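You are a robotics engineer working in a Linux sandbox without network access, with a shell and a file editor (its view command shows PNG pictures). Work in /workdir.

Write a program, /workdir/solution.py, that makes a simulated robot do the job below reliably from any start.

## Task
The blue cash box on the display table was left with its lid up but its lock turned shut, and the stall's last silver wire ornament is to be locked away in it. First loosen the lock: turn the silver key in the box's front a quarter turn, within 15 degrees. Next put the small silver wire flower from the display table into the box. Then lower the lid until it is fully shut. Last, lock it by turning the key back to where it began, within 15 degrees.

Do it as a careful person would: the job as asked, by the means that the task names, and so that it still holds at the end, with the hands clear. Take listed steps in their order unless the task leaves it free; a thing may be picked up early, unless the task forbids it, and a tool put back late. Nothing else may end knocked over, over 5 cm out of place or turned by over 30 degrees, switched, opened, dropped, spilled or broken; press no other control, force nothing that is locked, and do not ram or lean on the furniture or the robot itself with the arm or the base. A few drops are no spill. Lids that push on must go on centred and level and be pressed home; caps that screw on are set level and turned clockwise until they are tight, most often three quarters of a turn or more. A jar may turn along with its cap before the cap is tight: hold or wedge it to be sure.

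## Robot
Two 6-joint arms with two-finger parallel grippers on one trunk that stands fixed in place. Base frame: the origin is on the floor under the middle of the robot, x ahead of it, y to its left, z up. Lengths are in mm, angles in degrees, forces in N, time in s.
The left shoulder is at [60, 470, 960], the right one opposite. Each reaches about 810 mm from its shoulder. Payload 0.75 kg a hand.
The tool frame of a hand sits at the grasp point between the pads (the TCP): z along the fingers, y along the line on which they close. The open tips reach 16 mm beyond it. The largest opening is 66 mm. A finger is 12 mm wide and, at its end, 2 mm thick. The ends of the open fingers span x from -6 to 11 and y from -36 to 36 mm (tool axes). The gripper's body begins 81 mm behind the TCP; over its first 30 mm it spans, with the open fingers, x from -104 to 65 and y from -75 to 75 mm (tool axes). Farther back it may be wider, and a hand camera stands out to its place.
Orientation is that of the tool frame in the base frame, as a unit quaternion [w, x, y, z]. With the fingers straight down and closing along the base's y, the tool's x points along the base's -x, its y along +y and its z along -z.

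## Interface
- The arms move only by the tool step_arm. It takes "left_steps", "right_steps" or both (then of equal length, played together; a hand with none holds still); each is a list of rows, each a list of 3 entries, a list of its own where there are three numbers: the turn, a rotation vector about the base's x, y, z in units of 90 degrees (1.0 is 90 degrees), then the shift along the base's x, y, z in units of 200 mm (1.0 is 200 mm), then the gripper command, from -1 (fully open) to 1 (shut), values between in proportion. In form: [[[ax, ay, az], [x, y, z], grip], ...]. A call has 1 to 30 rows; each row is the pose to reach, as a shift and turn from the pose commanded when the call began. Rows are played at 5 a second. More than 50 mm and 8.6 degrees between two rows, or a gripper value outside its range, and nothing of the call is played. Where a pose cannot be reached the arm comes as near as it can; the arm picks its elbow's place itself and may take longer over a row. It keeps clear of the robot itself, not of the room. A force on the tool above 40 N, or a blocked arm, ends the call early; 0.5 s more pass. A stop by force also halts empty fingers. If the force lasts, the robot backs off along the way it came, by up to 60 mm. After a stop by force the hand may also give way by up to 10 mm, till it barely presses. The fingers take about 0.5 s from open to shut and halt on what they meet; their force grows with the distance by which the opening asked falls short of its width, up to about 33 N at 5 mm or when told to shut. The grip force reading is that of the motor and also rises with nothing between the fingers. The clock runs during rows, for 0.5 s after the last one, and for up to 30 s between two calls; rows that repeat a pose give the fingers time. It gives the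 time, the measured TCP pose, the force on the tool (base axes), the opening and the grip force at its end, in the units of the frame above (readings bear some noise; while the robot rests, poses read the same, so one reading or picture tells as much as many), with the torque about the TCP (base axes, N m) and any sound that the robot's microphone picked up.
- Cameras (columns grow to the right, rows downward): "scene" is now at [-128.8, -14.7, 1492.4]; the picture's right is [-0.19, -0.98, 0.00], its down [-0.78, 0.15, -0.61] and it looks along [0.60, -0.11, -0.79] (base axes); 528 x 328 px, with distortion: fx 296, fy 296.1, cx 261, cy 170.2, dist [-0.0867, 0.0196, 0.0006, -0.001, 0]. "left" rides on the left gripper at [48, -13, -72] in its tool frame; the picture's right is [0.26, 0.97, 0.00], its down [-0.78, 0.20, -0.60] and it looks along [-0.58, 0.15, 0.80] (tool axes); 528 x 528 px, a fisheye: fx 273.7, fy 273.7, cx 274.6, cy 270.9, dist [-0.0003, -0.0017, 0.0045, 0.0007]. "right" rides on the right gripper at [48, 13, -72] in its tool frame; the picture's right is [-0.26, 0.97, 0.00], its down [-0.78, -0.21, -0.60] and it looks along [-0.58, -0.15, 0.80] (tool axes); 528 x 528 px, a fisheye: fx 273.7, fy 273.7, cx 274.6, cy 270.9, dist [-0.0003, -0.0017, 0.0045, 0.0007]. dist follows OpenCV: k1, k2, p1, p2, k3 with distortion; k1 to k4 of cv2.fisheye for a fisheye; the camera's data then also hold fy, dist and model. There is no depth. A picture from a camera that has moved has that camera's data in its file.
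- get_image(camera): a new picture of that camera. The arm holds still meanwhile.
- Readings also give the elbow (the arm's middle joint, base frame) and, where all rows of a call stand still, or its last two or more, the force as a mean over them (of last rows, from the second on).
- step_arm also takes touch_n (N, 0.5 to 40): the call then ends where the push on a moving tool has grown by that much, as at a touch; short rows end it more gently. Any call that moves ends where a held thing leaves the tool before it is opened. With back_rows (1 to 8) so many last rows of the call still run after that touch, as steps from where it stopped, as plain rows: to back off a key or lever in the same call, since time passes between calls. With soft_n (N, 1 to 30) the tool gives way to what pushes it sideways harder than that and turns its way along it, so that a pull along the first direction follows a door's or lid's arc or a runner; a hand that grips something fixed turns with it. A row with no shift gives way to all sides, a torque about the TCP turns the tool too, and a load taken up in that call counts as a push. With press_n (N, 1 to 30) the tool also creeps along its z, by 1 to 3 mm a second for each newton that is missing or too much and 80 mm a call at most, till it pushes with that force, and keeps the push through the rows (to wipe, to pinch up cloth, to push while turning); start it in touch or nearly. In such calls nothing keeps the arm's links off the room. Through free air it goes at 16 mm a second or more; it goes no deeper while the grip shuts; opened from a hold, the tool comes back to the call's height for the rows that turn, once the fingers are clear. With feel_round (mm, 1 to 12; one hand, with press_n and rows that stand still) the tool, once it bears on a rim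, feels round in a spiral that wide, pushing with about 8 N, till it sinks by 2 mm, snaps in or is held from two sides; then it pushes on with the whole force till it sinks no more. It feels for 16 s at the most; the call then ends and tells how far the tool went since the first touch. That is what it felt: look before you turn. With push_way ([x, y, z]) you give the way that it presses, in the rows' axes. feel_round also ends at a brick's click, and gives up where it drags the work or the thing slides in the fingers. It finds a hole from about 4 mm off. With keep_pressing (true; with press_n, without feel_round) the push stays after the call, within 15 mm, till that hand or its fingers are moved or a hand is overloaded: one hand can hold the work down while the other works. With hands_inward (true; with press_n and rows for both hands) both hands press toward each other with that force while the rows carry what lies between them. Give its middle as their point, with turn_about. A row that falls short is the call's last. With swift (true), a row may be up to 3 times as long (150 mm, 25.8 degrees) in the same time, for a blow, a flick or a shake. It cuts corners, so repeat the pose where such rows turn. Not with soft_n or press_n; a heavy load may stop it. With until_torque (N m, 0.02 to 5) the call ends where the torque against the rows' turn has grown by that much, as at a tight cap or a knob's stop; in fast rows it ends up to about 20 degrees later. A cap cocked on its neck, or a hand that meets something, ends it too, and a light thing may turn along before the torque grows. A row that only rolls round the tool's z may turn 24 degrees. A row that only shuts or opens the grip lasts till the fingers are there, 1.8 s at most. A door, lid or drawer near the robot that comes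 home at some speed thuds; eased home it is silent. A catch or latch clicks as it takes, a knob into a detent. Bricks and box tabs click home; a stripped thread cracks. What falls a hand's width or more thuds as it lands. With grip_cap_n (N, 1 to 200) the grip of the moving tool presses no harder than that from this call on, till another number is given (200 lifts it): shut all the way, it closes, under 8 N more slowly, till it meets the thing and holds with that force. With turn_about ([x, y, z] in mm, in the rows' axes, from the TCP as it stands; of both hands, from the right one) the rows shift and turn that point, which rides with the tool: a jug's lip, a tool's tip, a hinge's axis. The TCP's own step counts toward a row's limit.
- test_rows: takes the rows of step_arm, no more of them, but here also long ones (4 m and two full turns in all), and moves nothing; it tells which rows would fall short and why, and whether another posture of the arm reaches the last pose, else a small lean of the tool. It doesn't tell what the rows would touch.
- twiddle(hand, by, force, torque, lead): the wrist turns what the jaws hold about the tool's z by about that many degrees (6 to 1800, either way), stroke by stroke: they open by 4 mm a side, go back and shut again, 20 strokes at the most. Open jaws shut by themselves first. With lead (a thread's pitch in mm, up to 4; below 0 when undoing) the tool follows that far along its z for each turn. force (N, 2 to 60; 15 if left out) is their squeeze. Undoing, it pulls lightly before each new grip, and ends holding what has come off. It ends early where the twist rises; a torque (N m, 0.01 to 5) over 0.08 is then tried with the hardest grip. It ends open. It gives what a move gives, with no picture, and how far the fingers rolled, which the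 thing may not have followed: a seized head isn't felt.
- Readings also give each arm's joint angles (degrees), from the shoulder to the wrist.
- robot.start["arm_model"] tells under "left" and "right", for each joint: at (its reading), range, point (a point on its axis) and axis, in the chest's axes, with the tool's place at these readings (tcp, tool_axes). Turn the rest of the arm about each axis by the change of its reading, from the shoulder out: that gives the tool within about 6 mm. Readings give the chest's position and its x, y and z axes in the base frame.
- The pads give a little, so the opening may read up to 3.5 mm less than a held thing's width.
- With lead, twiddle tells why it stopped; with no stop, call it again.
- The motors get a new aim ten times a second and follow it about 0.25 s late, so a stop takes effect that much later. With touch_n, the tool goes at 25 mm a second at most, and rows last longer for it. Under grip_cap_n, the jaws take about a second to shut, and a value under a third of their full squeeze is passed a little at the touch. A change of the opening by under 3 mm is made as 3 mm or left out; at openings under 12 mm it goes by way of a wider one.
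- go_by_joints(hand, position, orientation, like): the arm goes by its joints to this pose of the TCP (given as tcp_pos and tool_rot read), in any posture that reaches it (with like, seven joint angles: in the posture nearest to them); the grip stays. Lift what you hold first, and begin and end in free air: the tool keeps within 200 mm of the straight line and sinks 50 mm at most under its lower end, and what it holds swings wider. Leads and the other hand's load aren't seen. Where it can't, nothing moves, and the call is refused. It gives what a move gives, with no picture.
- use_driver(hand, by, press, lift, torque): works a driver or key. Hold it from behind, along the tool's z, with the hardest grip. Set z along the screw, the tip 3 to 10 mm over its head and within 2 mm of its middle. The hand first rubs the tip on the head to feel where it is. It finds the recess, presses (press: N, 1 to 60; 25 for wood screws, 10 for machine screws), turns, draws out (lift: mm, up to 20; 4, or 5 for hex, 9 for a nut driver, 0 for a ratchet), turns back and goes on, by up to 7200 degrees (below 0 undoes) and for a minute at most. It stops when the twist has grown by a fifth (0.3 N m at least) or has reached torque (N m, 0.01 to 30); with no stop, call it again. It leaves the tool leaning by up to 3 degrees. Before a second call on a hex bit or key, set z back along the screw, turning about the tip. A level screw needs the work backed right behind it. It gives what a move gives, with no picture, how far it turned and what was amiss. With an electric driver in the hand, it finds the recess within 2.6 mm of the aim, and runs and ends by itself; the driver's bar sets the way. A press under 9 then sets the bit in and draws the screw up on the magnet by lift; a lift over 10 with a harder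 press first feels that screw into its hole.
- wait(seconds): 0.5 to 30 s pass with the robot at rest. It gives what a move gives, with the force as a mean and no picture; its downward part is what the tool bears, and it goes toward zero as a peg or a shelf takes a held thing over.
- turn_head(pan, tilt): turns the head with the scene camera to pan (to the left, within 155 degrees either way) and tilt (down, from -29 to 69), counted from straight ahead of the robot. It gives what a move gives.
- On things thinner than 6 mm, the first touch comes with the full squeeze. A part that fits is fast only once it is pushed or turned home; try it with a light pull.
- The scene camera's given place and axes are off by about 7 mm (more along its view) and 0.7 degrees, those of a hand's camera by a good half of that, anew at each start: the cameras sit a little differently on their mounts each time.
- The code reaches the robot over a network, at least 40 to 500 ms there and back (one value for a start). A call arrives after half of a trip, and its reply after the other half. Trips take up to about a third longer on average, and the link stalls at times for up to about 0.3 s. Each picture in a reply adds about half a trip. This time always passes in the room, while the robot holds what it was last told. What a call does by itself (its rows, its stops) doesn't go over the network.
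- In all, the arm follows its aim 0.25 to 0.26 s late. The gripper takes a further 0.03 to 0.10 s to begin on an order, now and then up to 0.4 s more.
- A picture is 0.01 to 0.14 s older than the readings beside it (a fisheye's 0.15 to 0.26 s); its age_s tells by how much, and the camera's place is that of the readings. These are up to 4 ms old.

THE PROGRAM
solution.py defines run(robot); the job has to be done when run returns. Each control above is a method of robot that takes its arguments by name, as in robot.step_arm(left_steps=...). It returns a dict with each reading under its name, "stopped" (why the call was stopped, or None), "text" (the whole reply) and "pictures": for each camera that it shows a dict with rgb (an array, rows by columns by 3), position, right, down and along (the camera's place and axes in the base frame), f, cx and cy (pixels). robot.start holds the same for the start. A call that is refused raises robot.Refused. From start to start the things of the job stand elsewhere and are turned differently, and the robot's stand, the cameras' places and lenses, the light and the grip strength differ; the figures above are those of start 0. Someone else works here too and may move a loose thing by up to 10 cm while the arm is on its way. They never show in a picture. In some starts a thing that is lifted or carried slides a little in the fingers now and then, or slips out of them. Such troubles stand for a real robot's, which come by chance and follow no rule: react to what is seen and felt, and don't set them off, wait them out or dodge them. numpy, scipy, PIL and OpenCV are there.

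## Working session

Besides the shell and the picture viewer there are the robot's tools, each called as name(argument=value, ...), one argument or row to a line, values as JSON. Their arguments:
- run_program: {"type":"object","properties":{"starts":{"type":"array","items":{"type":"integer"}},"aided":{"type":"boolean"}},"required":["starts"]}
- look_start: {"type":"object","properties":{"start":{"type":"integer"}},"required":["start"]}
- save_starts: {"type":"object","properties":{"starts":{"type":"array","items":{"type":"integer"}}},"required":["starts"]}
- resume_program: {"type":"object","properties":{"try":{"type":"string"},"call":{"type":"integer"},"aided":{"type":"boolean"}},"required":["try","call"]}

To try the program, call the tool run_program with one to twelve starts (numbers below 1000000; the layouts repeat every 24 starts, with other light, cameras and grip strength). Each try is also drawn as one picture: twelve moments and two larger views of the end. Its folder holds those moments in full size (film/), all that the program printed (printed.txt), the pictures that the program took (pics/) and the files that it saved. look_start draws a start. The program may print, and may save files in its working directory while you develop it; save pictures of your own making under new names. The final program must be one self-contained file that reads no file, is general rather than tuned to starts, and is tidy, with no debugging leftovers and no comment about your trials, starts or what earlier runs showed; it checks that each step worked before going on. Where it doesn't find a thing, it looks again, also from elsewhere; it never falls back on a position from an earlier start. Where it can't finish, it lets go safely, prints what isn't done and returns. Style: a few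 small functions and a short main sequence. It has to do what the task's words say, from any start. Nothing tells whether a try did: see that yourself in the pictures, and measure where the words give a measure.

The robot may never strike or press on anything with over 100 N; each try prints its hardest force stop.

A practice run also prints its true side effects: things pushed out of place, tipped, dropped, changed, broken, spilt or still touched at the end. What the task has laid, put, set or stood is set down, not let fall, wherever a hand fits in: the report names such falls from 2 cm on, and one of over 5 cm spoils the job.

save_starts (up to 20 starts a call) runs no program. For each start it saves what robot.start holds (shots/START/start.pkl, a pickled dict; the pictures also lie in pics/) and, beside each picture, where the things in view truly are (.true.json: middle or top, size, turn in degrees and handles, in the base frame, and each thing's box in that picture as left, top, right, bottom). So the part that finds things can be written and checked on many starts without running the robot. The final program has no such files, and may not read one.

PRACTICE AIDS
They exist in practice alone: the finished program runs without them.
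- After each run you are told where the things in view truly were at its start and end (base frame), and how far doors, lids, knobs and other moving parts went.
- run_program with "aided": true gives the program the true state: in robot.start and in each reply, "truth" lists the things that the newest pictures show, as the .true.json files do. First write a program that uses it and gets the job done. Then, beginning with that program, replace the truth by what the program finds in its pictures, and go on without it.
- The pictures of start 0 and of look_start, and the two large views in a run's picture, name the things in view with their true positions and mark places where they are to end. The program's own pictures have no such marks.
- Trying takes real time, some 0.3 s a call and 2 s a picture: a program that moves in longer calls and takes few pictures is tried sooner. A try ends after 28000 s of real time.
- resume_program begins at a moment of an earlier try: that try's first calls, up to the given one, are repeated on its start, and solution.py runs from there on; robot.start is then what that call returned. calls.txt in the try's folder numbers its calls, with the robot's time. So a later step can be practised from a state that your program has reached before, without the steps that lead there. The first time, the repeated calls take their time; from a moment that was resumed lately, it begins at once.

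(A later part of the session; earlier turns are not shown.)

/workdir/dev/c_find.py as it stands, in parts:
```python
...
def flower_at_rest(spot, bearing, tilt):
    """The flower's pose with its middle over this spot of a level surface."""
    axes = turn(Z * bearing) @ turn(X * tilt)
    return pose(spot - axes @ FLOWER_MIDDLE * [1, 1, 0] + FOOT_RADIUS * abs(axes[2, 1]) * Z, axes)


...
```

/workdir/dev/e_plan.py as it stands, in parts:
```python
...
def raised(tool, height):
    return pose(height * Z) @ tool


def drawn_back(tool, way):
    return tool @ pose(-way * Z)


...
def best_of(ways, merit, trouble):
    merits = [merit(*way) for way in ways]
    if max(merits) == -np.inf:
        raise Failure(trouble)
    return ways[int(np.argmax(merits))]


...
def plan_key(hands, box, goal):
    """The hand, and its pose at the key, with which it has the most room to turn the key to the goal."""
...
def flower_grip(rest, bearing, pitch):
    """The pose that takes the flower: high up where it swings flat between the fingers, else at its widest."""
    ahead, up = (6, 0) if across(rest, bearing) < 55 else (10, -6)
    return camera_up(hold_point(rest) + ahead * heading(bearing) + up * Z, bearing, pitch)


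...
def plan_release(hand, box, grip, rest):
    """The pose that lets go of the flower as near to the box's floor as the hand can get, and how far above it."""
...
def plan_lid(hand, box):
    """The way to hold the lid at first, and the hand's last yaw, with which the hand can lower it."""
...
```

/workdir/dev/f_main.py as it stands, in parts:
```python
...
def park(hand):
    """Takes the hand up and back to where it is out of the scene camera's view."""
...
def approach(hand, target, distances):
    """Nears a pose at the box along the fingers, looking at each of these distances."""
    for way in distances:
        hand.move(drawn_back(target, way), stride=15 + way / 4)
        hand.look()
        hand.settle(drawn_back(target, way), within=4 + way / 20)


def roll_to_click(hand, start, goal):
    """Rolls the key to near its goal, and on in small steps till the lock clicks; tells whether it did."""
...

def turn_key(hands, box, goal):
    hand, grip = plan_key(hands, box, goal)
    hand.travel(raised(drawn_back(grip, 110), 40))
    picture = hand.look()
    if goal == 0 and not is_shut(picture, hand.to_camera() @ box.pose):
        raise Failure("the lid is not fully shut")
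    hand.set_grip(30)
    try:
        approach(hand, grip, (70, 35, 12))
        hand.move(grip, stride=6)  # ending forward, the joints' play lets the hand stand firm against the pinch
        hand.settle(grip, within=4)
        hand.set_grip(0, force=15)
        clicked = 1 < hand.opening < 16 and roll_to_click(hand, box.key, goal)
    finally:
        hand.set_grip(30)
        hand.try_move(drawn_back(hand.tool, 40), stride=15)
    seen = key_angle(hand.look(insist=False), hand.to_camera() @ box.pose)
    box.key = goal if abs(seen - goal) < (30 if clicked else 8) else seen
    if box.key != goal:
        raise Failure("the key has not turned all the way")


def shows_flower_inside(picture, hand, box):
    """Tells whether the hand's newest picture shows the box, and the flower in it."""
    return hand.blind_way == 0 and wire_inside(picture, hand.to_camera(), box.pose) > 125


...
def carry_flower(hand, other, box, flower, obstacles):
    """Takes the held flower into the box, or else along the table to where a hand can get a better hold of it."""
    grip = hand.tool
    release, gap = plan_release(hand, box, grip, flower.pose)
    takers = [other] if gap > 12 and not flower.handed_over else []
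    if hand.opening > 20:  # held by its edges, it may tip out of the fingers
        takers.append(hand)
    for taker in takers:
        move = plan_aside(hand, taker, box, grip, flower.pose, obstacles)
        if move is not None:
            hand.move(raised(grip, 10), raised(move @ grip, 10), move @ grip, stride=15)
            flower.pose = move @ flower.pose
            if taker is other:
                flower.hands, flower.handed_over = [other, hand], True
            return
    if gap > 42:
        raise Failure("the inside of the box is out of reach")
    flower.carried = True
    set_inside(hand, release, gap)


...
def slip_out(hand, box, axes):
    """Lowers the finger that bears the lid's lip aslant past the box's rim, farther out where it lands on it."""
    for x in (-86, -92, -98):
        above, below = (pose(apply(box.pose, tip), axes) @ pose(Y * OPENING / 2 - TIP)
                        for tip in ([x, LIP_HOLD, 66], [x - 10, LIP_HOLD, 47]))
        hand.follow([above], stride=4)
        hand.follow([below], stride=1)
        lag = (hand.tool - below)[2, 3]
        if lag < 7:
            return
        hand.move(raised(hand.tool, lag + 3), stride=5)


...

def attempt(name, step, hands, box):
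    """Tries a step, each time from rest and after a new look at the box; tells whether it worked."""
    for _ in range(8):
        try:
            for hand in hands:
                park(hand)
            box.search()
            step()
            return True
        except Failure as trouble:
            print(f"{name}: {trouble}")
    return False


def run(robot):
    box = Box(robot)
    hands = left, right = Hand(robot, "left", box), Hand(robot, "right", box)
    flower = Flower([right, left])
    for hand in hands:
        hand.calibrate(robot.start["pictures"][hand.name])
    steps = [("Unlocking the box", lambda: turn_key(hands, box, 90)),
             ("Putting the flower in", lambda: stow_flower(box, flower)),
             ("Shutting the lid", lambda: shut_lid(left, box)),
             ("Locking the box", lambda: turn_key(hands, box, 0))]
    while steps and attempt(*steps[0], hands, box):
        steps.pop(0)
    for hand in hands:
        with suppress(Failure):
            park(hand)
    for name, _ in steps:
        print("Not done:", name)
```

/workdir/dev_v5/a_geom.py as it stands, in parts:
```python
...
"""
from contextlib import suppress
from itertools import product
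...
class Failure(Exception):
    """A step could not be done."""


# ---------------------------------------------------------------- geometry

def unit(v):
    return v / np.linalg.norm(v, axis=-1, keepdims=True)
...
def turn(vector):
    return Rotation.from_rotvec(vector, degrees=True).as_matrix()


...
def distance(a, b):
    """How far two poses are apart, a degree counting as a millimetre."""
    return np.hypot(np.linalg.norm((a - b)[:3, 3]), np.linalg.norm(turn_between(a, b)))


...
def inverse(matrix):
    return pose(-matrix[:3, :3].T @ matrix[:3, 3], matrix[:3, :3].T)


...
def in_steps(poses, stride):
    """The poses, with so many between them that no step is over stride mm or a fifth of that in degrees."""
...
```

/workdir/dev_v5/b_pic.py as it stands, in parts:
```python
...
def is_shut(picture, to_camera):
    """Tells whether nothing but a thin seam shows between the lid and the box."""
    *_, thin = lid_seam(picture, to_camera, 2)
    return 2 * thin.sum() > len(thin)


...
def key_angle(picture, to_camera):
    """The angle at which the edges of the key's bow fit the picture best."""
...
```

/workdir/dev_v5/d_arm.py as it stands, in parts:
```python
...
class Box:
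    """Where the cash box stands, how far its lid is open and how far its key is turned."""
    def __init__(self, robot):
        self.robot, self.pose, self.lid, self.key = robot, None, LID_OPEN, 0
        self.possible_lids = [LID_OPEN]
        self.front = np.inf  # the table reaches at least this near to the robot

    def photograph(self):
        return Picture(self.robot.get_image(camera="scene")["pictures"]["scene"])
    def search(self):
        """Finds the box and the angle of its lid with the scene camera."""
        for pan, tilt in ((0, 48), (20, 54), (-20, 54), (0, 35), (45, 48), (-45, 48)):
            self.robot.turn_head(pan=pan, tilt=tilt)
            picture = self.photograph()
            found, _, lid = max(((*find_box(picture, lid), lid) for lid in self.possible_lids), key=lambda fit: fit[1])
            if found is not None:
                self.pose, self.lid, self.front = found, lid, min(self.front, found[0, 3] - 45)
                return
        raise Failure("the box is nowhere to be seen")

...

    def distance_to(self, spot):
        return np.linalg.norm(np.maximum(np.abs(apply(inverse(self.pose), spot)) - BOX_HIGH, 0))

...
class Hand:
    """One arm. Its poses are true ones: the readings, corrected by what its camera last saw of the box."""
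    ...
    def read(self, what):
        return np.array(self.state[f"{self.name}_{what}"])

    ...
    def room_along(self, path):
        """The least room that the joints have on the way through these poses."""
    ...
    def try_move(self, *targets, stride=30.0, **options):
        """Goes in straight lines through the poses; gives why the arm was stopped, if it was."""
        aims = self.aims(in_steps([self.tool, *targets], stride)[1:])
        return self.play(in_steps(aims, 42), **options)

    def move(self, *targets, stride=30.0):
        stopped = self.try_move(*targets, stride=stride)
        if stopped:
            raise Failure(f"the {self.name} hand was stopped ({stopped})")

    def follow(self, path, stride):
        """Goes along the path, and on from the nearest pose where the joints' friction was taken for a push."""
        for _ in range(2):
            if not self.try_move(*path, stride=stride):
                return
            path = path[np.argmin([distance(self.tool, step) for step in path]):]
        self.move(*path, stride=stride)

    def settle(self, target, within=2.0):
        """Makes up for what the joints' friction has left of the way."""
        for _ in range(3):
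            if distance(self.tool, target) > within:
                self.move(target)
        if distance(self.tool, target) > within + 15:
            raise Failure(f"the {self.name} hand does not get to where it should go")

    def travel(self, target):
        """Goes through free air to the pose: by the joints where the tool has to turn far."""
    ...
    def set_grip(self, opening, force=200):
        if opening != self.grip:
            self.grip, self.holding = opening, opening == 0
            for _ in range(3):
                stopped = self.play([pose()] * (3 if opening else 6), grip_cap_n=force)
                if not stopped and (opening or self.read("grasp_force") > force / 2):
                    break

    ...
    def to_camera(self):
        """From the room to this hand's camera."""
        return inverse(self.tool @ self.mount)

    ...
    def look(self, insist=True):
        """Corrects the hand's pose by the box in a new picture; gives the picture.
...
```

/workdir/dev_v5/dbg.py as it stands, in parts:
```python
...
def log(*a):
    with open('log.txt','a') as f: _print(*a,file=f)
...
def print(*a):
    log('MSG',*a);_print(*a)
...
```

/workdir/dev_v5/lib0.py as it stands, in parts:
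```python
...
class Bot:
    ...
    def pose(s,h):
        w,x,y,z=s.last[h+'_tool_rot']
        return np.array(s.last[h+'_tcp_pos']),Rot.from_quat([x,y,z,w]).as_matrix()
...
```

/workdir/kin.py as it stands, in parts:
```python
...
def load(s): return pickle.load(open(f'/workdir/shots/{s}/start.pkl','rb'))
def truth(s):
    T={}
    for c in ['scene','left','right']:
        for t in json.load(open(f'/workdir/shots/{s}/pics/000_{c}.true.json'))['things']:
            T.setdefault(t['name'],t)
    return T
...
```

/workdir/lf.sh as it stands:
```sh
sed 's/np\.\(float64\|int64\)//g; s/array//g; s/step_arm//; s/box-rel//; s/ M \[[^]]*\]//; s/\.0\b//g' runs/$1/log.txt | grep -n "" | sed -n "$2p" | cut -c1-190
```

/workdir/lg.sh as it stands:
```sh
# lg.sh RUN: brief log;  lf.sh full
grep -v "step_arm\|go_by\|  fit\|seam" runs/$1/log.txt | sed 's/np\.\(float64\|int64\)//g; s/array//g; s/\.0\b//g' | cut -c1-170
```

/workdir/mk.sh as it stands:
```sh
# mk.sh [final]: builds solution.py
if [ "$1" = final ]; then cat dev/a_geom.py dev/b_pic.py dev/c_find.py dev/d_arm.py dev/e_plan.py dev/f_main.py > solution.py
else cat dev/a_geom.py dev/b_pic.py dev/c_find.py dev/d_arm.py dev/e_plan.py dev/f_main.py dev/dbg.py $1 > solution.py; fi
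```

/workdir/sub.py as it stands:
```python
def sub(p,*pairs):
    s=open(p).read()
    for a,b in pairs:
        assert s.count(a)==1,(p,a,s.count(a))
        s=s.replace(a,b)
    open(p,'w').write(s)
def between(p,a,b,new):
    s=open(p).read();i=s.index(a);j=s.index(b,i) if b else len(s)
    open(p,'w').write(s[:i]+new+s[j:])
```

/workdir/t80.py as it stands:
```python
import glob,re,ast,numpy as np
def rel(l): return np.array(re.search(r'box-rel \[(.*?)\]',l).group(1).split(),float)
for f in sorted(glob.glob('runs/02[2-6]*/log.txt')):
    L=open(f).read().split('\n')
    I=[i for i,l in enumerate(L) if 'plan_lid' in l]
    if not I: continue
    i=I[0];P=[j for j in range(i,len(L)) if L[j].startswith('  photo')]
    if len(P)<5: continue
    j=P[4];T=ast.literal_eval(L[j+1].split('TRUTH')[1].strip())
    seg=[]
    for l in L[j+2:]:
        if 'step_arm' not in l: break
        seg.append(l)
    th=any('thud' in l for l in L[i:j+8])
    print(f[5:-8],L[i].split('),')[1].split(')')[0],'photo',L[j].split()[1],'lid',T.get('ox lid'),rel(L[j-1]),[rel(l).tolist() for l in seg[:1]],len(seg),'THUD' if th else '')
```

```bash
cd /workdir && for r in runs/034*; do echo $r; grep "EXP\|plan_lid" $r/log.txt; done
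```

```text
runs/034_start344
  > plan_lid ((13, 102, -30, 48), -5) (0.4s)
EXP start [-66.9  33.3  65.8] 6.0
EXP above [-84.6  27.9  64.4] 3.6
EXP 1 [-86.5  27.7  63. ] 3.1 False
EXP 2 [-92.8  26.6  59.5] 1.1 False
EXP 3 [-92.6  26.5  56. ] 0.0 False
EXP 4 [-91.8  25.9  55.1] -0.0 False
EXP 5 [-92.5  28.5  52.5] -0.0 False
EXP 6 [-96.5  25.   48.2] -0.0 False
EXP 7 [-97.6  28.6  42.7] -0.0 False
EXP 8 [-98.7  26.6  42.3] -0.0 False
runs/034_start350
  > plan_lid ((13, 95, -20, 55), -5) (0.4s)
EXP start [-67.2  33.2  68. ] 6.5
EXP above [-84.9  28.7  64.6] 3.4
EXP 1 [-88.   27.3  61.3] 2.2 False
EXP 2 [-88.6  26.8  59.4] 1.5 False
EXP 3 [-92.2  26.5  58. ] 0.6 False
EXP 4 [-93.4  25.4  56.9] -0.0 False
EXP 5 [-93.  27.  52.] -0.0 False
EXP 6 [-96.3  27.4  46.8] -0.0 False
EXP 7 [-98.1  26.8  43.4] -0.0 False
EXP 8 [-97.9  26.6  40.8] -0.0 False
runs/034_start359
runs/034_start362
  > plan_lid ((13, 102, -30, 48), -5) (0.4s)
EXP start [-65.9  33.1  66.1] 5.8
EXP above [-85.7  26.6  64.2] 3.3
EXP 1 [-88.7  27.3  59.2] 1.5 False
EXP 2 [-89.1  27.7  61.1] 2.1 False
EXP 3 [-90.8  26.7  60. ] 1.5 False
EXP 4 [-93.5  23.3  56.5] -0.0 False
EXP 5 [-93.8  30.2  49.5] -0.0 False
EXP 6 [-94.8  24.3  48.5] -0.0 False
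EXP 7 [-99.   31.3  41. ] -0.0 False
EXP 8 [-98.7  22.9  44.1] -0.0 False
runs/034_start368
  > plan_lid ((13, 95, -20, 55), -5) (0.4s)
EXP start [-67.   33.1  65. ] 6.5
EXP above [-81.7  30.2  65.8] 5.0
EXP 1 [-90.   24.1  63.9] 3.7 False
EXP 2 [-91.   24.9  61.1] 2.8 False
EXP 3 [-91.4  27.6  55.2] 0.9 False
EXP 4 [-91.8  27.7  54.2] 0.6 False
EXP 5 [-94.5  27.6  51.1] -0.0 False
EXP 6 [-95.6  26.6  47.7] -0.0 False
EXP 7 [-97.4  28.1  42.6] -0.0 False
EXP 8 [-99.   25.2  42.3] -0.0 False
runs/034_start374
  > plan_lid ((13, 102, -30, 48), -5) (0.4s)
EXP start [-64.9  33.8  67. ] 6.2
EXP above [-84.7  27.9  63. ] 3.0
EXP 1 [-86.8  27.1  61.6] 2.4 False
EXP 2 [-91.2  26.5  60.7] 1.5 False
EXP 3 [-92.7  27.1  57.1] 0.1 False
EXP 4 [-92.3  25.5  56.3] -0.0 False
EXP 5 [-94.1  26.3  51.1] -0.0 False
EXP 6 [-94.6  27.6  47.8] -0.0 False
EXP 7 [-97.4  27.8  44.3] -0.0 False
EXP 8 [-98.5  26.7  40.5] -0.0 False
```

```bash
cd /workdir && cat moves.py; ls t7[0-9].py t80.py | xargs grep -l plan_lid; cat t78.py | head -40
```

```text
import glob,pickle,numpy as np,sys
for d in sorted(sum((glob.glob(f'runs/{a}*') for a in sys.argv[1:]),[])):
    last={};out=[]
    for fn in sorted(glob.glob(d+'/h*.pkl'),key=lambda f:int(f.split('/h')[-1].split('_')[0])):
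        h=pickle.load(open(fn,'rb'))
        if not isinstance(h,dict): continue
        for t in h.get('truth') or []:
            if t['name'] in('cash box','wire flower'):
                c=np.array(t['centre']);k=t['name']
                if k in last and np.linalg.norm(c-last[k][0])>25 and (k=='cash box' or (abs(c[2]-762)<1.5 and abs(last[k][0][2]-762)<1.5)): out.append(f"{k} {fn.split('/')[-1]} t{h.get('time')} {last[k][0][:2]}{last[k][1]}->{c[:2]}{t['yaw']}")
                last[k]=(c,t['yaw'])
    if out: print(d,out)
t71.py
t74.py
t80.py
import glob,re,numpy as np
np.set_printoptions(precision=1,suppress=True,linewidth=200)
rows=[]
def rel(l): return np.array(re.search(r'box-rel \[(.*?)\]',l).group(1).split(),float)
for f in sorted(glob.glob('runs/0*/log.txt')):
    if f[5:8]<'019' or f[5:8]=='021': continue
    L=open(f).read().split('\n')
    for i,l in enumerate(L):
        if l.startswith('  locate'): lid=l.split(']')[1].split()[1]
        if 'plan_key' in l: pk=l
        if "'grip_cap_n': 15}" in l and "'grip_cap_n': 15}" not in L[i-1]:
            j=i-1;ns=0
            while 'step_arm' in L[j]: j-=1;ns+=1
            k=i-1
            while 'step_arm' not in L[k]: k-=1
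            e=i
            while "'grip_cap_n': 200" not in L[e]: e+=1
            lost=any('held thing left' in x for x in L[i:e]);click=any('click' in x for x in L[i:e])
            w=float(re.search(r' w ([\d.]+)',l).group(1))
            rows.append((lid[0]=='0',f[5:-8],l.split()[1],ns,rel(L[k]),rel(l),w,lost,click))
for shut in (False,True):
    R=[r for r in rows if r[0]==shut];print('shut',shut,len(R))
    for ns in (0,1,2,3):
        A=np.array([r[5] for r in R if r[3]==ns])
        if len(A): print('  settles',ns,len(A),A.mean(0),A.std(0),'w',np.mean([r[6] for r in R if r[3]==ns]).round(1))
    for r in R:
        if r[7] or not r[8] or (shut and r[6]<5.5): print('    ',*r[1:])
print(sorted(r[6] for r in rows if r[0]))
```

```bash
cd /workdir && cat t80.py; cat > t91.py <<'E'
import glob,pickle,numpy as np,re,ast
rows=[]
for f in sorted(glob.glob('runs/0*/log.txt')):
    B=[]
    for l in open(f):
        if 'TRUTH' in l:
            try: T=ast.literal_eval(l.split('TRUTH')[1].strip())
            except Exception: continue
            if 'sh box' in T: B.append((*T['sh box'][0][:2],T['sh box'][1]))
    if not B: continue
    n=int(f.split('start')[1].split('/')[0])
    from kin import truth
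    t=truth(n%24).get('cash box')
    if not t: continue
    d=np.array(B[-1])-[*t['centre'][:2],t['yaw']]
    rows.append((f[5:-8],n,d))
mv=[r for r in rows if np.hypot(*r[2][:2])>15]
print(len(rows),len(mv))
for r in mv: print(r[0],r[1]%24,r[2],round(np.hypot(*r[2][:2])))
pickle.dump([r[2] for r in mv],open('boxmoves.pkl','wb'))
E
python t91.py
```

```text
import glob,re,ast,numpy as np
def rel(l): return np.array(re.search(r'box-rel \[(.*?)\]',l).group(1).split(),float)
for f in sorted(glob.glob('runs/02[2-6]*/log.txt')):
    L=open(f).read().split('\n')
    I=[i for i,l in enumerate(L) if 'plan_lid' in l]
    if not I: continue
    i=I[0];P=[j for j in range(i,len(L)) if L[j].startswith('  photo')]
    if len(P)<5: continue
    j=P[4];T=ast.literal_eval(L[j+1].split('TRUTH')[1].strip())
    seg=[]
    for l in L[j+2:]:
        if 'step_arm' not in l: break
        seg.append(l)
    th=any('thud' in l for l in L[i:j+8])
    print(f[5:-8],L[i].split('),')[1].split(')')[0],'photo',L[j].split()[1],'lid',T.get('ox lid'),rel(L[j-1]),[rel(l).tolist() for l in seg[:1]],len(seg),'THUD' if th else '')
125 32
018_start109 13 [21.  0.  5.] 21
018_start114 18 [-71.  -9.  11.] 72
018_start57 9 [24. 54. -6.] 59
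018_start71 23 [51.  2.  4.] 51
019_start114 18 [28. -9.  6.] 29
019_start121 1 [ 35. -58.  15.] 68
019_start124 4 [ 27. -47.   8.] 54
019_start53 5 [29. 44. -6.] 53
020_start110 14 [ 81. -35.  12.] 88
020_start114 18 [ 44. -11.   9.] 45
020_start122 2 [ 58. -21.  12.] 62
021_start116 20 [ 6. 14. -4.] 15
021_start54 6 [ 50. -59.   9.] 77
021_start60 12 [ 4. 19. -8.] 19
021_start71 23 [ 67. -45.  10.] 81
022_start128 8 [ 58. -15.  11.] 60
023_start240 0 [ 47. -41.   9.] 62
023_start241 1 [ 26. -16.   5.] 31
023_start243 3 [32.  9.  2.] 33
023_start245 5 [45. 25.  4.] 51
023_start249 9 [ 37. -19.   8.] 42
023_start250 10 [52. -5.  9.] 52
023_start251 11 [ 55. -61.  10.] 82
024_start258 18 [ 35. -35.   8.] 49
024_start262 22 [53. -5. 11.] 53
025_start267 3 [ 57. -53.  11.] 78
028_start322 10 [ 47. -76.  11.] 89
028_start329 17 [ 66. -29.  14.] 72
030_start1014 6 [ 60. -48.  14.] 77
031_start1014 6 [ 62. -49.  14.] 79
032_start1014 6 [ 63. -47.  14.] 79
034_start359 23 [ 51. -51.  10.] 72
```

```bash
cd /workdir && cat > t92.py <<'E'
for f in ('a_geom','b_pic','c_find','d_arm','e_plan','tl'): exec(open(f'/workdir/dev/{f}.py').read())
from kin import load,truth
np.set_printoptions(precision=0,suppress=True,linewidth=200)
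class R: pass
r=R();r.start=load(0)
box=Box(r);L,H=Hand(r,'left',box),Hand(r,'right',box)
for h in (L,H): h.state={**r.start,f'{h.name}_gripper_width':8.}
mv=pickle.load(open('boxmoves.pkl','rb'))[:28]+[np.array(v,float) for v in([62,-49,14],[48,-6,11],[45,-25,9],[33,23,0],[57,-18,13],[43,-70,11],[51,-51,10])]
lay={}
for n in range(24):
    t=truth(n).get('cash box')
    if t: lay.setdefault((*t['centre'][:2],t['yaw']+90),[]).append(n)
if sys.argv[1]=='0': print(lay)
def ev(x,y,b):
    box.pose=pose([x,y,740],turn(Z*b));o=[]
    for key,goal in((0,90),(90,0)):
        box.key=key
        try: o.append(plan_key([L,H],box,goal)[0].name[0])
        except Failure: o.append('-')
    try: o.append(plan_lid(L,box)[1])
    except Failure: o.append('-')
    g=[]
    for h in(H,L):
        rest=flower_at_rest(np.array([560,-100.,740]),0,0);g.append(float(plan_release(h,box,flower_grip(rest,0,45),rest)[1]))
    return o,g
if __name__=='__main__':
  res=[]
  for k,ns in list(lay.items())[int(sys.argv[1])::2]:
    for m in mv:
        p=np.array(k)+m+[6,-6,0];o,g=ev(*p);res.append((ns,p,o,g))
    R_=res[-len(mv):]
    print(k,ns,'unreach',sum('-' in x[2] for x in R_),'gap>42',sum(min(x[3])>42 for x in R_),'gapR>20',sum(x[3][0]>20 for x in R_),'gapmin>20',sum(min(x[3])>20 for x in R_),flush=True)
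  pickle.dump(res,open(f'reach{sys.argv[1]}.pkl','wb'))
E
(timeout 570 python t92.py 0 > o1 & timeout 570 python t92.py 1 > o2; wait); cat o1 o2
```

```text
{(591.0, 58.0, 30.0): [0], (569.0, 124.0, 10.0): [1], (586.0, 95.0, 20.0): [2, 7, 8, 10, 11, 14, 15, 17, 18], (582.0, 60.0, 24.0): [3], (582.0, 74.0, 10.0): [4], (586.0, 145.0, 20.0): [5, 13, 22], (578.0, 87.0, 15.0): [6], (593.0, 103.0, 18.0): [9], (593.0, 110.0, 34.0): [12], (568.0, 147.0, 12.0): [16], (582.0, 155.0, 24.0): [19], (586.0, 128.0, 30.0): [20], (574.0, 109.0, 14.0): [21], (641.0, 97.0, 33.0): [23]}
(591.0, 58.0, 30.0) [0] unreach 11 gap>42 0 gapR>20 0 gapmin>20 0
(586.0, 95.0, 20.0) [2, 7, 8, 10, 11, 14, 15, 17, 18] unreach 0 gap>42 0 gapR>20 0 gapmin>20 0
(582.0, 74.0, 10.0) [4] unreach 0 gap>42 0 gapR>20 0 gapmin>20 0
(569.0, 124.0, 10.0) [1] unreach 0 gap>42 0 gapR>20 0 gapmin>20 0
(582.0, 60.0, 24.0) [3] unreach 5 gap>42 0 gapR>20 0 gapmin>20 0
(586.0, 145.0, 20.0) [5, 13, 22] unreach 0 gap>42 0 gapR>20 13 gapmin>20 0
(593.0, 103.0, 18.0) [9] unreach 0 gap>42 0 gapR>20 0 gapmin>20 0
```

```bash
cd /workdir && cat > t93.py <<'E'
exec(open('t92.py').read().split("def ev(")[0])
def why(x,y,b):
    box.pose=pose([x,y,740],turn(Z*b));o=''
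    for key,goal in((0,90),(90,0)):
        box.key=key
        try: o+=plan_key([L,H],box,goal)[0].name[0]
        except Failure: o+='-'
    try: plan_lid(L,box);o+='L'
    except Failure: o+='-'
    return o
if __name__=='__main__':
  for k,ns in list(lay.items())[int(sys.argv[1])::2]:
    if k[2]<24 and k[0]<600: continue
    bad=[(np.array(k)+m+[6,-6,0],why(*(np.array(k)+m+[6,-6,0]))) for m in mv]
    bad=[b for b in bad if '-' in b[1]]
    print(k,ns,len(bad),'of',len(mv),' '.join(f'{p}{o}' for p,o in bad),flush=True)
E
(timeout 570 python t93.py 0 > o1 & timeout 570 python t93.py 1 > o2; wait); cat o1 o2
```

```text
{(591.0, 58.0, 30.0): [0], (569.0, 124.0, 10.0): [1], (586.0, 95.0, 20.0): [2, 7, 8, 10, 11, 14, 15, 17, 18], (582.0, 60.0, 24.0): [3], (582.0, 74.0, 10.0): [4], (586.0, 145.0, 20.0): [5, 13, 22], (578.0, 87.0, 15.0): [6], (593.0, 103.0, 18.0): [9], (593.0, 110.0, 34.0): [12], (568.0, 147.0, 12.0): [16], (582.0, 155.0, 24.0): [19], (586.0, 128.0, 30.0): [20], (574.0, 109.0, 14.0): [21], (641.0, 97.0, 33.0): [23]}
(591.0, 58.0, 30.0) [0] 11 of 35 [632.  -6.  45.]rr- [678.  17.  42.]rr- [647.  -7.  39.]rr- [664.   7.  40.]rr- [652.  -9.  40.]rr- [654.  -1.  41.]rr- [644. -24.  41.]rr- [663.  23.  44.]rr- [659.   3.  44.]rr- [640. -18.  41.]rr- [648.   1.  40.]rr-
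(593.0, 110.0, 34.0) [12] 0 of 35 
(582.0, 155.0, 24.0) [19] 0 of 35 
(582.0, 60.0, 24.0) [3] 5 of 35 [669.  19.  36.]rr- [643.  -7.  34.]rr- [635. -22.  35.]rr- [650.   5.  38.]rr- [631. -16.  35.]rr-
(586.0, 128.0, 30.0) [20] 0 of 35 
(641.0, 97.0, 33.0) [23] 16 of 35 [682.  33.  48.]rr- [728.  56.  45.]--- [705.  70.  45.]rr- [697.  32.  42.]rr- [714.  46.  43.]rr- [705.  76.  44.]rr- [694.  50.  42.]rr- [702.  30.  43.]rr- [704.  38.  44.]rr- [694.  15.  44.]rr- [713.  62.  47.]rr- [709.  42.  47.]rr- [692.  66.  42.]rr- [704.  73.  46.]rr- [690.  21.  44.]rr- [698.  40.  43.]rr-
```

```bash
cd /workdir && cat > t94.py <<'E'
exec(open('t92.py').read().split("if __name__")[0])
ks=[(641,97,33),(586,128,30),(582,155,24),(593,110,34)][int(sys.argv[1])::2]
for k in ks:
    for m in mv[::2]:
        p=np.array(k)+m+[6,-6,0];print(k,p,*ev(*p),flush=True)
E
(timeout 570 python t94.py 0 > o1 & timeout 570 python t94.py 1 > o2; wait); cat o1 o2 | grep -v "^{"
```

```text
(641, 97, 33) [668.  91.  38.] ['r', 'r', -44] [inf, 1.0]
(641, 97, 33) [671. 145.  27.] ['l', 'l', -5] [inf, 1.0]
(641, 97, 33) [675.  82.  39.] ['r', 'r', -50] [inf, 1.0]
(641, 97, 33) [674.  44.  41.] ['r', 'r', -50] [16.0, 1.0]
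(641, 97, 33) [728.  56.  45.] ['-', '-', '-'] [inf, 1.0]
(641, 97, 33) [705.  70.  45.] ['r', 'r', '-'] [inf, 1.0]
(641, 97, 33) [697.  32.  42.] ['r', 'r', '-'] [19.0, 1.0]
(641, 97, 33) [714.  46.  43.] ['r', 'r', '-'] [inf, 1.0]
(641, 97, 33) [694.  50.  42.] ['r', 'r', '-'] [inf, 1.0]
(641, 97, 33) [679. 100.  35.] ['r', 'r', -36] [inf, 1.0]
(641, 97, 33) [684.  72.  41.] ['r', 'r', -50] [inf, 1.0]
(641, 97, 33) [702.  30.  43.] ['r', 'r', '-'] [inf, 1.0]
(641, 97, 33) [700.  86.  44.] ['r', 'r', -50] [inf, 1.0]
(641, 97, 33) [694.  15.  44.] ['r', 'r', '-'] [17.5, 1.0]
(641, 97, 33) [709.  42.  47.] ['r', 'r', '-'] [inf, 1.0]
(641, 97, 33) [692.  66.  42.] ['r', 'r', '-'] [inf, 1.0]
(641, 97, 33) [704.  73.  46.] ['r', 'r', '-'] [inf, 1.0]
(641, 97, 33) [698.  40.  43.] ['r', 'r', '-'] [inf, 1.0]
(582, 155, 24) [609. 149.  29.] ['l', 'l', -5] [16.0, 1.0]
(582, 155, 24) [612. 203.  18.] ['l', 'l', -5] [inf, 1.0]
(582, 155, 24) [616. 140.  30.] ['l', 'l', -5] [16.0, 1.0]
(582, 155, 24) [615. 102.  32.] ['l', 'l', -5] [10.0, 1.0]
(582, 155, 24) [669. 114.  36.] ['l', 'l', -28] [inf, 1.0]
(582, 155, 24) [646. 128.  36.] ['l', 'l', -5] [inf, 1.0]
(582, 155, 24) [638.  90.  33.] ['l', 'l', -28] [11.5, 1.0]
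(582, 155, 24) [655. 104.  34.] ['l', 'l', -28] [19.0, 1.0]
(582, 155, 24) [635. 108.  33.] ['l', 'l', -5] [14.5, 1.0]
(582, 155, 24) [620. 158.  26.] ['l', 'l', -5] [inf, 1.0]
(582, 155, 24) [625. 130.  32.] ['l', 'l', -5] [16.0, 1.0]
(582, 155, 24) [643.  88.  34.] ['r', 'r', -28] [13.0, 1.0]
(582, 155, 24) [641. 144.  35.] ['l', 'l', -5] [inf, 1.0]
(582, 155, 24) [635.  73.  35.] ['r', 'r', -28] [10.0, 1.0]
(582, 155, 24) [650. 100.  38.] ['r', 'r', -28] [19.0, 1.0]
(582, 155, 24) [633. 124.  33.] ['l', 'l', -5] [17.5, 1.0]
(582, 155, 24) [645. 131.  37.] ['l', 'l', -18] [inf, 1.0]
(582, 155, 24) [639.  98.  34.] ['l', 'l', -18] [13.0, 1.0]
(586, 128, 30) [613. 122.  35.] ['l', 'l', -5] [14.5, 1.0]
(586, 128, 30) [616. 176.  24.] ['l', 'l', -5] [inf, 1.0]
(586, 128, 30) [620. 113.  36.] ['l', 'l', -5] [13.0, 1.0]
(586, 128, 30) [619.  75.  38.] ['r', 'r', -28] [10.0, 1.0]
(586, 128, 30) [673.  87.  42.] ['r', 'r', -50] [inf, 1.0]
(586, 128, 30) [650. 101.  42.] ['r', 'r', -36] [inf, 1.0]
(586, 128, 30) [642.  63.  39.] ['r', 'r', -44] [11.5, 1.0]
(586, 128, 30) [659.  77.  40.] ['r', 'r', -44] [17.5, 1.0]
(586, 128, 30) [639.  81.  39.] ['r', 'r', -36] [13.0, 1.0]
(586, 128, 30) [624. 131.  32.] ['l', 'l', -5] [16.0, 1.0]
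(586, 128, 30) [629. 103.  38.] ['r', 'r', -18] [14.5, 1.0]
(586, 128, 30) [647.  61.  40.] ['r', 'r', -44] [13.0, 1.0]
(586, 128, 30) [645. 117.  41.] ['r', 'r', -28] [inf, 1.0]
(586, 128, 30) [639.  46.  41.] ['r', 'r', -50] [10.0, 1.0]
(586, 128, 30) [654.  73.  44.] ['r', 'r', -50] [17.5, 1.0]
(586, 128, 30) [637.  97.  39.] ['r', 'r', -28] [14.5, 1.0]
(586, 128, 30) [649. 104.  43.] ['r', 'r', -36] [inf, 1.0]
(586, 128, 30) [643.  71.  40.] ['r', 'r', -44] [13.0, 1.0]
(593, 110, 34) [620. 104.  39.] ['l', 'l', -18] [11.5, 1.0]
(593, 110, 34) [623. 158.  28.] ['l', 'l', -5] [inf, 1.0]
(593, 110, 34) [627.  95.  40.] ['r', 'r', -28] [13.0, 1.0]
(593, 110, 34) [626.  57.  42.] ['r', 'r', -44] [10.0, 1.0]
(593, 110, 34) [680.  69.  46.] ['r', 'r', -50] [inf, 1.0]
(593, 110, 34) [657.  83.  46.] ['r', 'r', -50] [inf, 1.0]
(593, 110, 34) [649.  45.  43.] ['r', 'r', -50] [14.5, 1.0]
(593, 110, 34) [666.  59.  44.] ['r', 'r', -50] [17.5, 1.0]
(593, 110, 34) [646.  63.  43.] ['r', 'r', -50] [14.5, 1.0]
(593, 110, 34) [631. 113.  36.] ['l', 'l', -18] [14.5, 1.0]
(593, 110, 34) [636.  85.  42.] ['r', 'r', -36] [14.5, 1.0]
(593, 110, 34) [654.  43.  44.] ['r', 'r', -50] [13.0, 1.0]
(593, 110, 34) [652.  99.  45.] ['r', 'r', -36] [inf, 1.0]
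(593, 110, 34) [646.  28.  45.] ['r', 'r', -50] [11.5, 1.0]
(593, 110, 34) [661.  55.  48.] ['r', 'r', -50] [17.5, 1.0]
(593, 110, 34) [644.  79.  43.] ['r', 'r', -44] [16.0, 1.0]
(593, 110, 34) [656.  86.  47.] ['r', 'r', -50] [inf, 1.0]
(593, 110, 34) [650.  53.  44.] ['r', 'r', -50] [13.0, 1.0]
```

```bash
cd /workdir && python - <<'E'
from sub import sub,between
sub('dev/a_geom.py',
('from contextlib import suppress','from contextlib import contextmanager, suppress'),
('''    """A step could not be done."""
''','''    """A step could not be done."""


class OutOfReach(Failure):
    """The box stands too far away for a step."""
'''))
sub('dev/d_arm.py',
('''        self.front = np.inf  # the table reaches at least this near to the robot
''','''        self.front = np.inf  # the table reaches at least this near to the robot
        self.home, self.pulls = None, 0  # where it first stood, and how often a hand has drawn it back that way
'''),
('''                self.pose, self.lid, self.front = found, lid, min(self.front, found[0, 3] - 45)
''','''                self.pose, self.lid, self.front = found, lid, min(self.front, found[0, 3] - 45)
                self.home = found if self.home is None else self.home
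'''),
('''    def distance_to(self, spot):
''','''    def may_be_drawn_back(self):
        return self.pulls < 2 and distance(self.pose, self.home) > 25

    def distance_to(self, spot):
'''))
sub('dev/e_plan.py',('''        raise Failure(trouble)
''','''        raise OutOfReach(trouble)
'''))
between('dev/f_main.py','def turn_key(','def shows_flower_inside','''@contextmanager
def pinching_key(hand, grip):
    """Pinches the key and lets go of it afterwards; tells meanwhile whether the fingers have it."""
    hand.set_grip(30)
    try:
        approach(hand, grip, (70, 35, 12))
        hand.move(grip, stride=6)  # ending forward, the joints' play lets the hand stand firm against the pinch
        hand.settle(grip, within=4)
        hand.set_grip(0, force=15)
        yield 1 < hand.opening < 16
    finally:
        hand.set_grip(30)
        hand.try_move(drawn_back(hand.tool, 40), stride=15)


def face_key(hands, box, goal):
    """Brings a hand before the key; gives the hand, its pose at the key and what its camera sees."""
    hand, grip = plan_key(hands, box, goal)
    hand.travel(raised(drawn_back(grip, 110), 40))
    return hand, grip, hand.look()


def turn_key(hands, box, goal):
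    hand, grip, picture = face_key(hands, box, goal)
    if goal == 0 and not is_shut(picture, hand.to_camera() @ box.pose):
        raise Failure("the lid is not fully shut")
    with pinching_key(hand, grip) as held:
        clicked = held and roll_to_click(hand, box.key, goal)
    seen = key_angle(hand.look(insist=False), hand.to_camera() @ box.pose)
    box.key = goal if abs(seen - goal) < (30 if clicked else 8) else seen
    if box.key != goal:
        raise Failure("the key has not turned all the way")


def draw_back(hands, box):
    """Slides the box, which someone has pushed away, up to 4 cm back toward its place."""
    box.pulls += 1
    hand, grip, _ = face_key(hands, box, box.key)
    with pinching_key(hand, grip) as held:
        path = [step @ inverse(box.pose) @ hand.tool for step in in_steps([box.pose, box.home], 5)[1:9]]
        path = [step for step in path if hand.room_along([step]) > 1]
        if held and path:
            hand.try_move(path[-1], stride=5)


''')
sub('dev/f_main.py',
('''    if gap > 42:
        raise Failure("the inside of the box is out of reach")
''','''    if gap > (16 if box.may_be_drawn_back() else 42):
        raise OutOfReach("the inside of the box is out of reach")
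'''),
('''        hand.follow([below], stride=1)
        lag = (hand.tool - below)[2, 3]
        if lag < 7:
            return
        hand.move(raised(hand.tool, lag + 3), stride=5)
''','''        for step in in_steps([above, below], 4)[1:]:
            hand.follow([step], stride=1)
            lag = (hand.tool - step)[2, 3]
            if lag > 7:
                break
        else:
            return
        hand.move(raised(hand.tool, 2 * lag + 3), stride=5)
'''))
between('dev/f_main.py','def attempt(','def run(','''def start_afresh(hands, box):
    for hand in hands:
        park(hand)
    box.search()


def attempt(name, step, hands, box):
    """Tries a step, each time from rest and after a new look at the box; tells whether it worked."""
    too_far = False
    for _ in range(8):
        try:
            start_afresh(hands, box)
            if too_far and box.may_be_drawn_back():
                draw_back(hands, box)
                start_afresh(hands, box)
            step()
            return True
        except Failure as trouble:
            too_far = isinstance(trouble, OutOfReach)
            print(f"{name}: {trouble}")
    return False


''')
E
sed -n 1,45p runs/034_start359/calls.txt | tr '\n' ';'; grep -n "locate\|MSG" runs/034_start359/log.txt | head -5
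python - <<'E'
import pickle
s=pickle.load(open('/workdir/shots/23/start.pkl','rb'))
open('/workdir/dev/hk7.py','w').write('''# hook: resume after the box was moved (layout 23)
_S=%r
_run=run
def run(robot):
    for k,v in _S.items(): robot.start.setdefault(k,v)
    robot.start.setdefault('pictures',{})
    for n in('left','right'):
        if n not in robot.start['pictures']: robot.start['pictures'][n]=robot.get_image(camera=n)['pictures'][n]
    _run(robot)
_bi=Box.__init__
def _hbi(self,robot):
    _bi(self,robot);self.home=pose([647,91,740],turn(Z*33));self.front=602
Box.__init__=_hbi
''' % {k:s[k] for k in('arm_model','chest position','chest axes')})
E
sh mk.sh dev/hk7.py; python -c "import solution"
```

```text
1 1.8 s step_arm;2 3.7 s go_by_joints;3 5.0 s turn_head;4 5.2 s get_image;5 8.7 s go_by_joints;6 8.9 s get_image;7 9.3 s get_image;8 11.8 s step_arm;9 12.9 s step_arm;10 13.1 s get_image;11 13.7 s get_image;12 16.5 s step_arm;13 18.2 s step_arm;14 20.4 s go_by_joints;15 22.6 s step_arm;16 23.8 s turn_head;17 24.0 s get_image;18 27.7 s go_by_joints;19 27.9 s get_image;20 29.6 s step_arm;21 30.8 s step_arm;22 31.0 s get_image;23 32.4 s step_arm;24 32.6 s get_image;25 34.0 s step_arm;26 34.2 s get_image;27 35.9 s step_arm;28 38.6 s step_arm;29 42.0 s step_arm;30 43.1 s step_arm;31 44.8 s step_arm;32 46.4 s step_arm;33 48.1 s step_arm;34 49.6 s step_arm;35 49.8 s get_image;36 52.4 s step_arm;37 54.6 s go_by_joints;38 56.8 s step_arm;39 58.0 s turn_head;40 58.2 s get_image;41 60.8 s turn_head;42 61.0 s get_image;43 64.2 s turn_head;44 64.4 s get_image;45 67.6 s turn_head;3:  locate [648.1 110.4 740. ] 33.5 105.0 (1.0s)
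19:MSG Unlocking the box: the box has been moved
23:  locate [698.3  58.6 740. ] 42.5 105.0 (1.2s)
62:  locate [699.9  59.  740. ] 43.3 105.0 (1.3s)
63:  locate [699.8  59.  740. ] 43.3 105.0 (1.4s)
```

```bash
cd /workdir && sed -i 's/pose(\[647,91,740\],turn(Z\*33))/pose([648.1,110.4,740],turn(Z*33.5))/' dev/hk7.py && sh mk.sh dev/hk7.py; python -c "import solution"
```

```text
(no output)
```

resume_program(
  try="034_start359",
  call=15,
  aided=true,
)

```text
start 359: the program ran to its end; ended at 267 s after 151 calls; force stops 0; side effects: none; picture: runs/035_start359/film.png
truly, at the start (base frame, mm): cash box key middle [566.0, 51.0, 774.0], turned to 0.0 degrees (shut 0.0, open 90.0); wire flower middle [609.0, -102.0, 762.0], turned -111.0 degrees; cash box middle [641.0, 97.0, 768.0], turned -57.0 degrees; cash box lid middle [749.0, 168.0, 874.0], turned to 105.0 degrees (shut 0.0, open 105.0)
truly, at the end (base frame, mm): cash box middle [678.0, 63.0, 768.0], turned -56.0 degrees; cash box lid middle [675.0, 61.0, 816.0], turned to -0.0 degrees (shut 0.0, open 105.0); potted pink roses middle [588.0, -250.0, 814.0], turned -90.0 degrees; black loop flower middle [613.0, -513.0, 836.0], turned -89.0 degrees; contact card bundle middle [611.0, -389.0, 773.0], turned -104.0 degrees; picture sign middle [664.0, -402.0, 826.0], turned -104.0 degrees
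truly, parts that move: cash box key turns from 0 (shut) to 90 (open) degrees: 0 at the start, 0 to 89.1 on the way, 0.7 at the end; cash box lid turns from 0 (shut) to 105 (open) degrees: 105 at the start, -0 to 105 on the way, -0 at the end; card spinner carousel turns from 0 (shut) to 360 (open) degrees: 0 at the start, 0 to 0 on the way, 0 at the end
Putting the flower in: the inside of the box is out of reach
```

```bash
cd /workdir && r=$(ls runs | tail -1); echo $r; sh lg.sh $r | grep -v "photo\|find_flower" | sed "s/, ' roses.*//" | uniq | head -120
```

```text
035_start359
  locate [698.4  58.7 740. ] 42.6 105 (1.6s)
  > plan_key ('right', 19, 39, ([-0.5, -0.4, -0.7])) (0.2s)
    TRUTH {'ox key': [0], 'flower': [[609, -102, 762], -111, 0], 'sh box': [[690, 45, 768], -48, 0], 'ox lid': [105]
    TRUTH {'ox key': [89.1], 'flower': [[609, -102, 762], -111, 0], 'sh box': [[691, 46, 768], -48, 0], 'ox lid': [105]
  > key_angle 93 (0.0s)
  locate [700.   58.8 740. ] 43.2 105 (1.5s)
    TRUTH {'ox key': [89.1], 'flower': [[609, -102, 762], -111, 0], 'sh box': [[691, 46, 768], -48, 0], 'ox lid': [105]
  clutter 2063 3
  > plan_pick [22. 56. 66.] (0.4s)
    TRUTH {'ox key': [89.1], 'flower': [[609, -102, 762], -111, 0], 'sh box': [[691, 46, 768], -48, 0], 'ox lid': [105]
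  > plan_release (([719.6, -32.3, 782.2]), 36, 56, inf) (0.3s)
  > plan_aside None (4.9s)
    TRUTH {'ox key': [89.1], 'flower': [[607, -104, 764], -152, 1], 'sh box': [[691, 46, 768], -48, 0], 'ox lid': [105]
MSG Putting the flower in: the inside of the box is out of reach
  locate [700.   58.9 740. ] 43.1 105 (1.4s)
  > plan_key ('right', 19, 39, ([ 0.3, -0.9, -0. ])) (0.3s)
    TRUTH {'ox key': [89.1], 'flower': [[607, -104, 762], -152, 0], 'sh box': [[691, 46, 768], -48, 0], 'ox lid': [105]
  locate [680.9  73.7 740. ] 34.7 105 (1.5s)
    TRUTH {'ox key': [79.4], 'flower': [[607, -104, 762], -152, 0], 'sh box': [[674, 61, 768], -56, 0], 'ox lid': [105]
  clutter 1786 3
  > plan_pick [16. 48. 66.] (0.4s)
    TRUTH {'ox key': [79.4], 'flower': [[607, -104, 762], -152, 0], 'sh box': [[674, 61, 768], -56, 0], 'ox lid': [105]
  > plan_release (([679.2, -33.3, 797.6]), 33, 33, (14.5)) (2.6s)
  > plan_aside None (4.3s)
    TRUTH {'flower': [[658, -53, 851], -141, 14], 'sh box': [[674, 61, 768], -56, 0], 'ox lid': [105]
    TRUTH {'ox key': [79.4], 'flower': [[680, -41, 834], -142, 15], 'sh box': [[674, 61, 768], -56, 0], 'ox lid': [105]
    TRUTH {'ox key': [79.4], 'flower': [[684, -42, 787], -142, 15], 'sh box': [[674, 61, 768], -56, 0], 'ox lid': [105]
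    TRUTH {'ox key': [79.4], 'flower': [[699, -34, 764], -134, 0], 'sh box': [[674, 61, 768], -56, 0], 'ox lid': [105]
  > wire_inside 385 (0.0s)
  locate [681.   73.9 740. ] 34.7 105 (1.5s)
  > plan_lid ((14, 108, -40, 40), -50) (0.4s)
    TRUTH {'ox key': [79.4], 'flower': [[699, -34, 764], -134, 0], 'sh box': [[674, 61, 768], -56, 0], 'ox lid': [105]
  has_moved False
    TRUTH {'ox key': [79.4], 'flower': [[699, -34, 764], -134, 0], 'sh box': [[674, 61, 768], -56, 0], 'ox lid': [105]
    TRUTH {'ox key': [79.6], 'flower': [[699, -35, 764], -134, 0], 'sh box': [[674, 61, 768], -56, 0], 'ox lid': [7.7]
  locate [680.3  73.7 740. ] 34.8 0 (5.2s)
  locate [680.1  73.7 740. ] 34.9 0 (1.2s)
  > plan_key ('right', 27, 45, ([ 0.5, -0.9, -0. ])) (0.2s)
    TRUTH {'ox key': [80], 'sh box': [[674, 61, 768], -56, 0], 'ox lid': [-0]
    TRUTH {'ox key': [80], 'flower': [[699, -35, 764], -134, 0], 'sh box': [[674, 61, 768], -56, 0], 'ox lid': [-0]
    TRUTH {'ox key': [0.7], 'sh box': [[678, 63, 768], -56, 0], 'ox lid': [-0]
  > key_angle 3 (0.0s)
```

```bash
cd /workdir && python - <<'E'
from sub import sub,between
sub('dev/a_geom.py',('from contextlib import contextmanager, suppress','from contextlib import suppress'))
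between('dev/f_main.py','@contextmanager','def shows_flower_inside','''def draw_back(hand, box):
    """With the key in the fingers, slides the box up to 4 cm back toward the place that it was pushed from."""
    hold = inverse(box.pose) @ hand.tool
    places = [place for place in in_steps([box.pose, box.home], 5)[:9] if hand.room_along([place @ hold]) > 1]
    box.pulls += 1
    if places:
        hand.move(places[-1] @ hold, stride=5)
        box.pose = places[-1]


def turn_key(hands, box, goal, draw_first=False):
    hand, grip = plan_key(hands, box, goal)
    hand.travel(raised(drawn_back(grip, 110), 40))
    picture = hand.look()
    if goal == 0 and not is_shut(picture, hand.to_camera() @ box.pose):
        raise Failure("the lid is not fully shut")
    hand.set_grip(30)
    try:
        approach(hand, grip, (70, 35, 12))
        hand.move(grip, stride=6)  # ending forward, the joints' play lets the hand stand firm against the pinch
        hand.settle(grip, within=4)
        hand.set_grip(0, force=15)
        if not 1 < hand.opening < 16:
            raise Failure("the fingers have missed the key")
        if draw_first:
            draw_back(hand, box)
        clicked = roll_to_click(hand, box.key, goal)
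    finally:
        hand.set_grip(30)
        hand.try_move(drawn_back(hand.tool, 40), stride=15)
    seen = key_angle(hand.look(insist=False), hand.to_camera() @ box.pose)
    box.key = goal if abs(seen - goal) < (30 if clicked else 8) else seen
    if box.key != goal:
        raise Failure("the key has not turned all the way")


''')
sub('dev/f_main.py',
('''        if not 1 < hand.opening < 16:
            raise Failure("the fingers have missed the key")
        if draw_first:
            draw_back(hand, box)
        clicked = roll_to_click(hand, box.key, goal)
''','''        held = 1 < hand.opening < 16
        if held and draw_first:
            draw_back(hand, box)
        clicked = held and roll_to_click(hand, box.key, goal)
'''),
('''            if too_far and box.may_be_drawn_back():
                draw_back(hands, box)
''','''            if too_far and box.may_be_drawn_back():
                turn_key(hands, box, 90, draw_first=True)
'''))
sub('dev/d_arm.py',('''        return self.pulls < 2 and distance(self.pose, self.home) > 25
''','''        return self.key == 90 and self.lid > 0 and self.pulls < 2 and distance(self.pose, self.home) > 25
'''))
E
sh mk.sh dev/hk7.py; python -c "import solution"
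```

```text
(no output)
```

resume_program(
  try="034_start359",
  call=15,
  aided=true,
)

```text
start 359: the program ran to its end; ended at 337 s after 200 calls; force stops 0; side effects: none; picture: runs/036_start359/film.png
truly, at the start (base frame, mm): cash box key middle [566.0, 51.0, 774.0], turned to 0.0 degrees (shut 0.0, open 90.0); wire flower middle [609.0, -102.0, 762.0], turned -111.0 degrees; cash box middle [641.0, 97.0, 768.0], turned -57.0 degrees; cash box lid middle [749.0, 168.0, 874.0], turned to 105.0 degrees (shut 0.0, open 105.0)
truly, at the end (base frame, mm): cash box key middle [597.0, 32.0, 774.0], turned to 1.0 degrees (shut 0.0, open 90.0); cash box middle [676.0, 73.0, 768.0], turned -61.0 degrees; cash box lid middle [673.0, 71.0, 816.0], turned to -0.0 degrees (shut 0.0, open 105.0); potted pink roses middle [588.0, -250.0, 814.0], turned -90.0 degrees; black loop flower middle [613.0, -513.0, 836.0], turned -89.0 degrees; contact card bundle middle [611.0, -389.0, 773.0], turned -104.0 degrees; picture sign middle [664.0, -402.0, 826.0], turned -104.0 degrees
truly, parts that move: cash box key turns from 0 (shut) to 90 (open) degrees: 0 at the start, 0 to 90 on the way, 1 at the end; cash box lid turns from 0 (shut) to 105 (open) degrees: 105 at the start, -0 to 105 on the way, -0 at the end; card spinner carousel turns from 0 (shut) to 360 (open) degrees: 0 at the start, 0 to 0 on the way, 0 at the end
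Putting the flower in: the inside of the box is out of reach
Putting the flower in: the right hand was stopped (stopped in row 10 (right hand): the held thing left the tool; the commanded pose is now the measured one)
Putting the flower in: the inside of the box is out of reach
```

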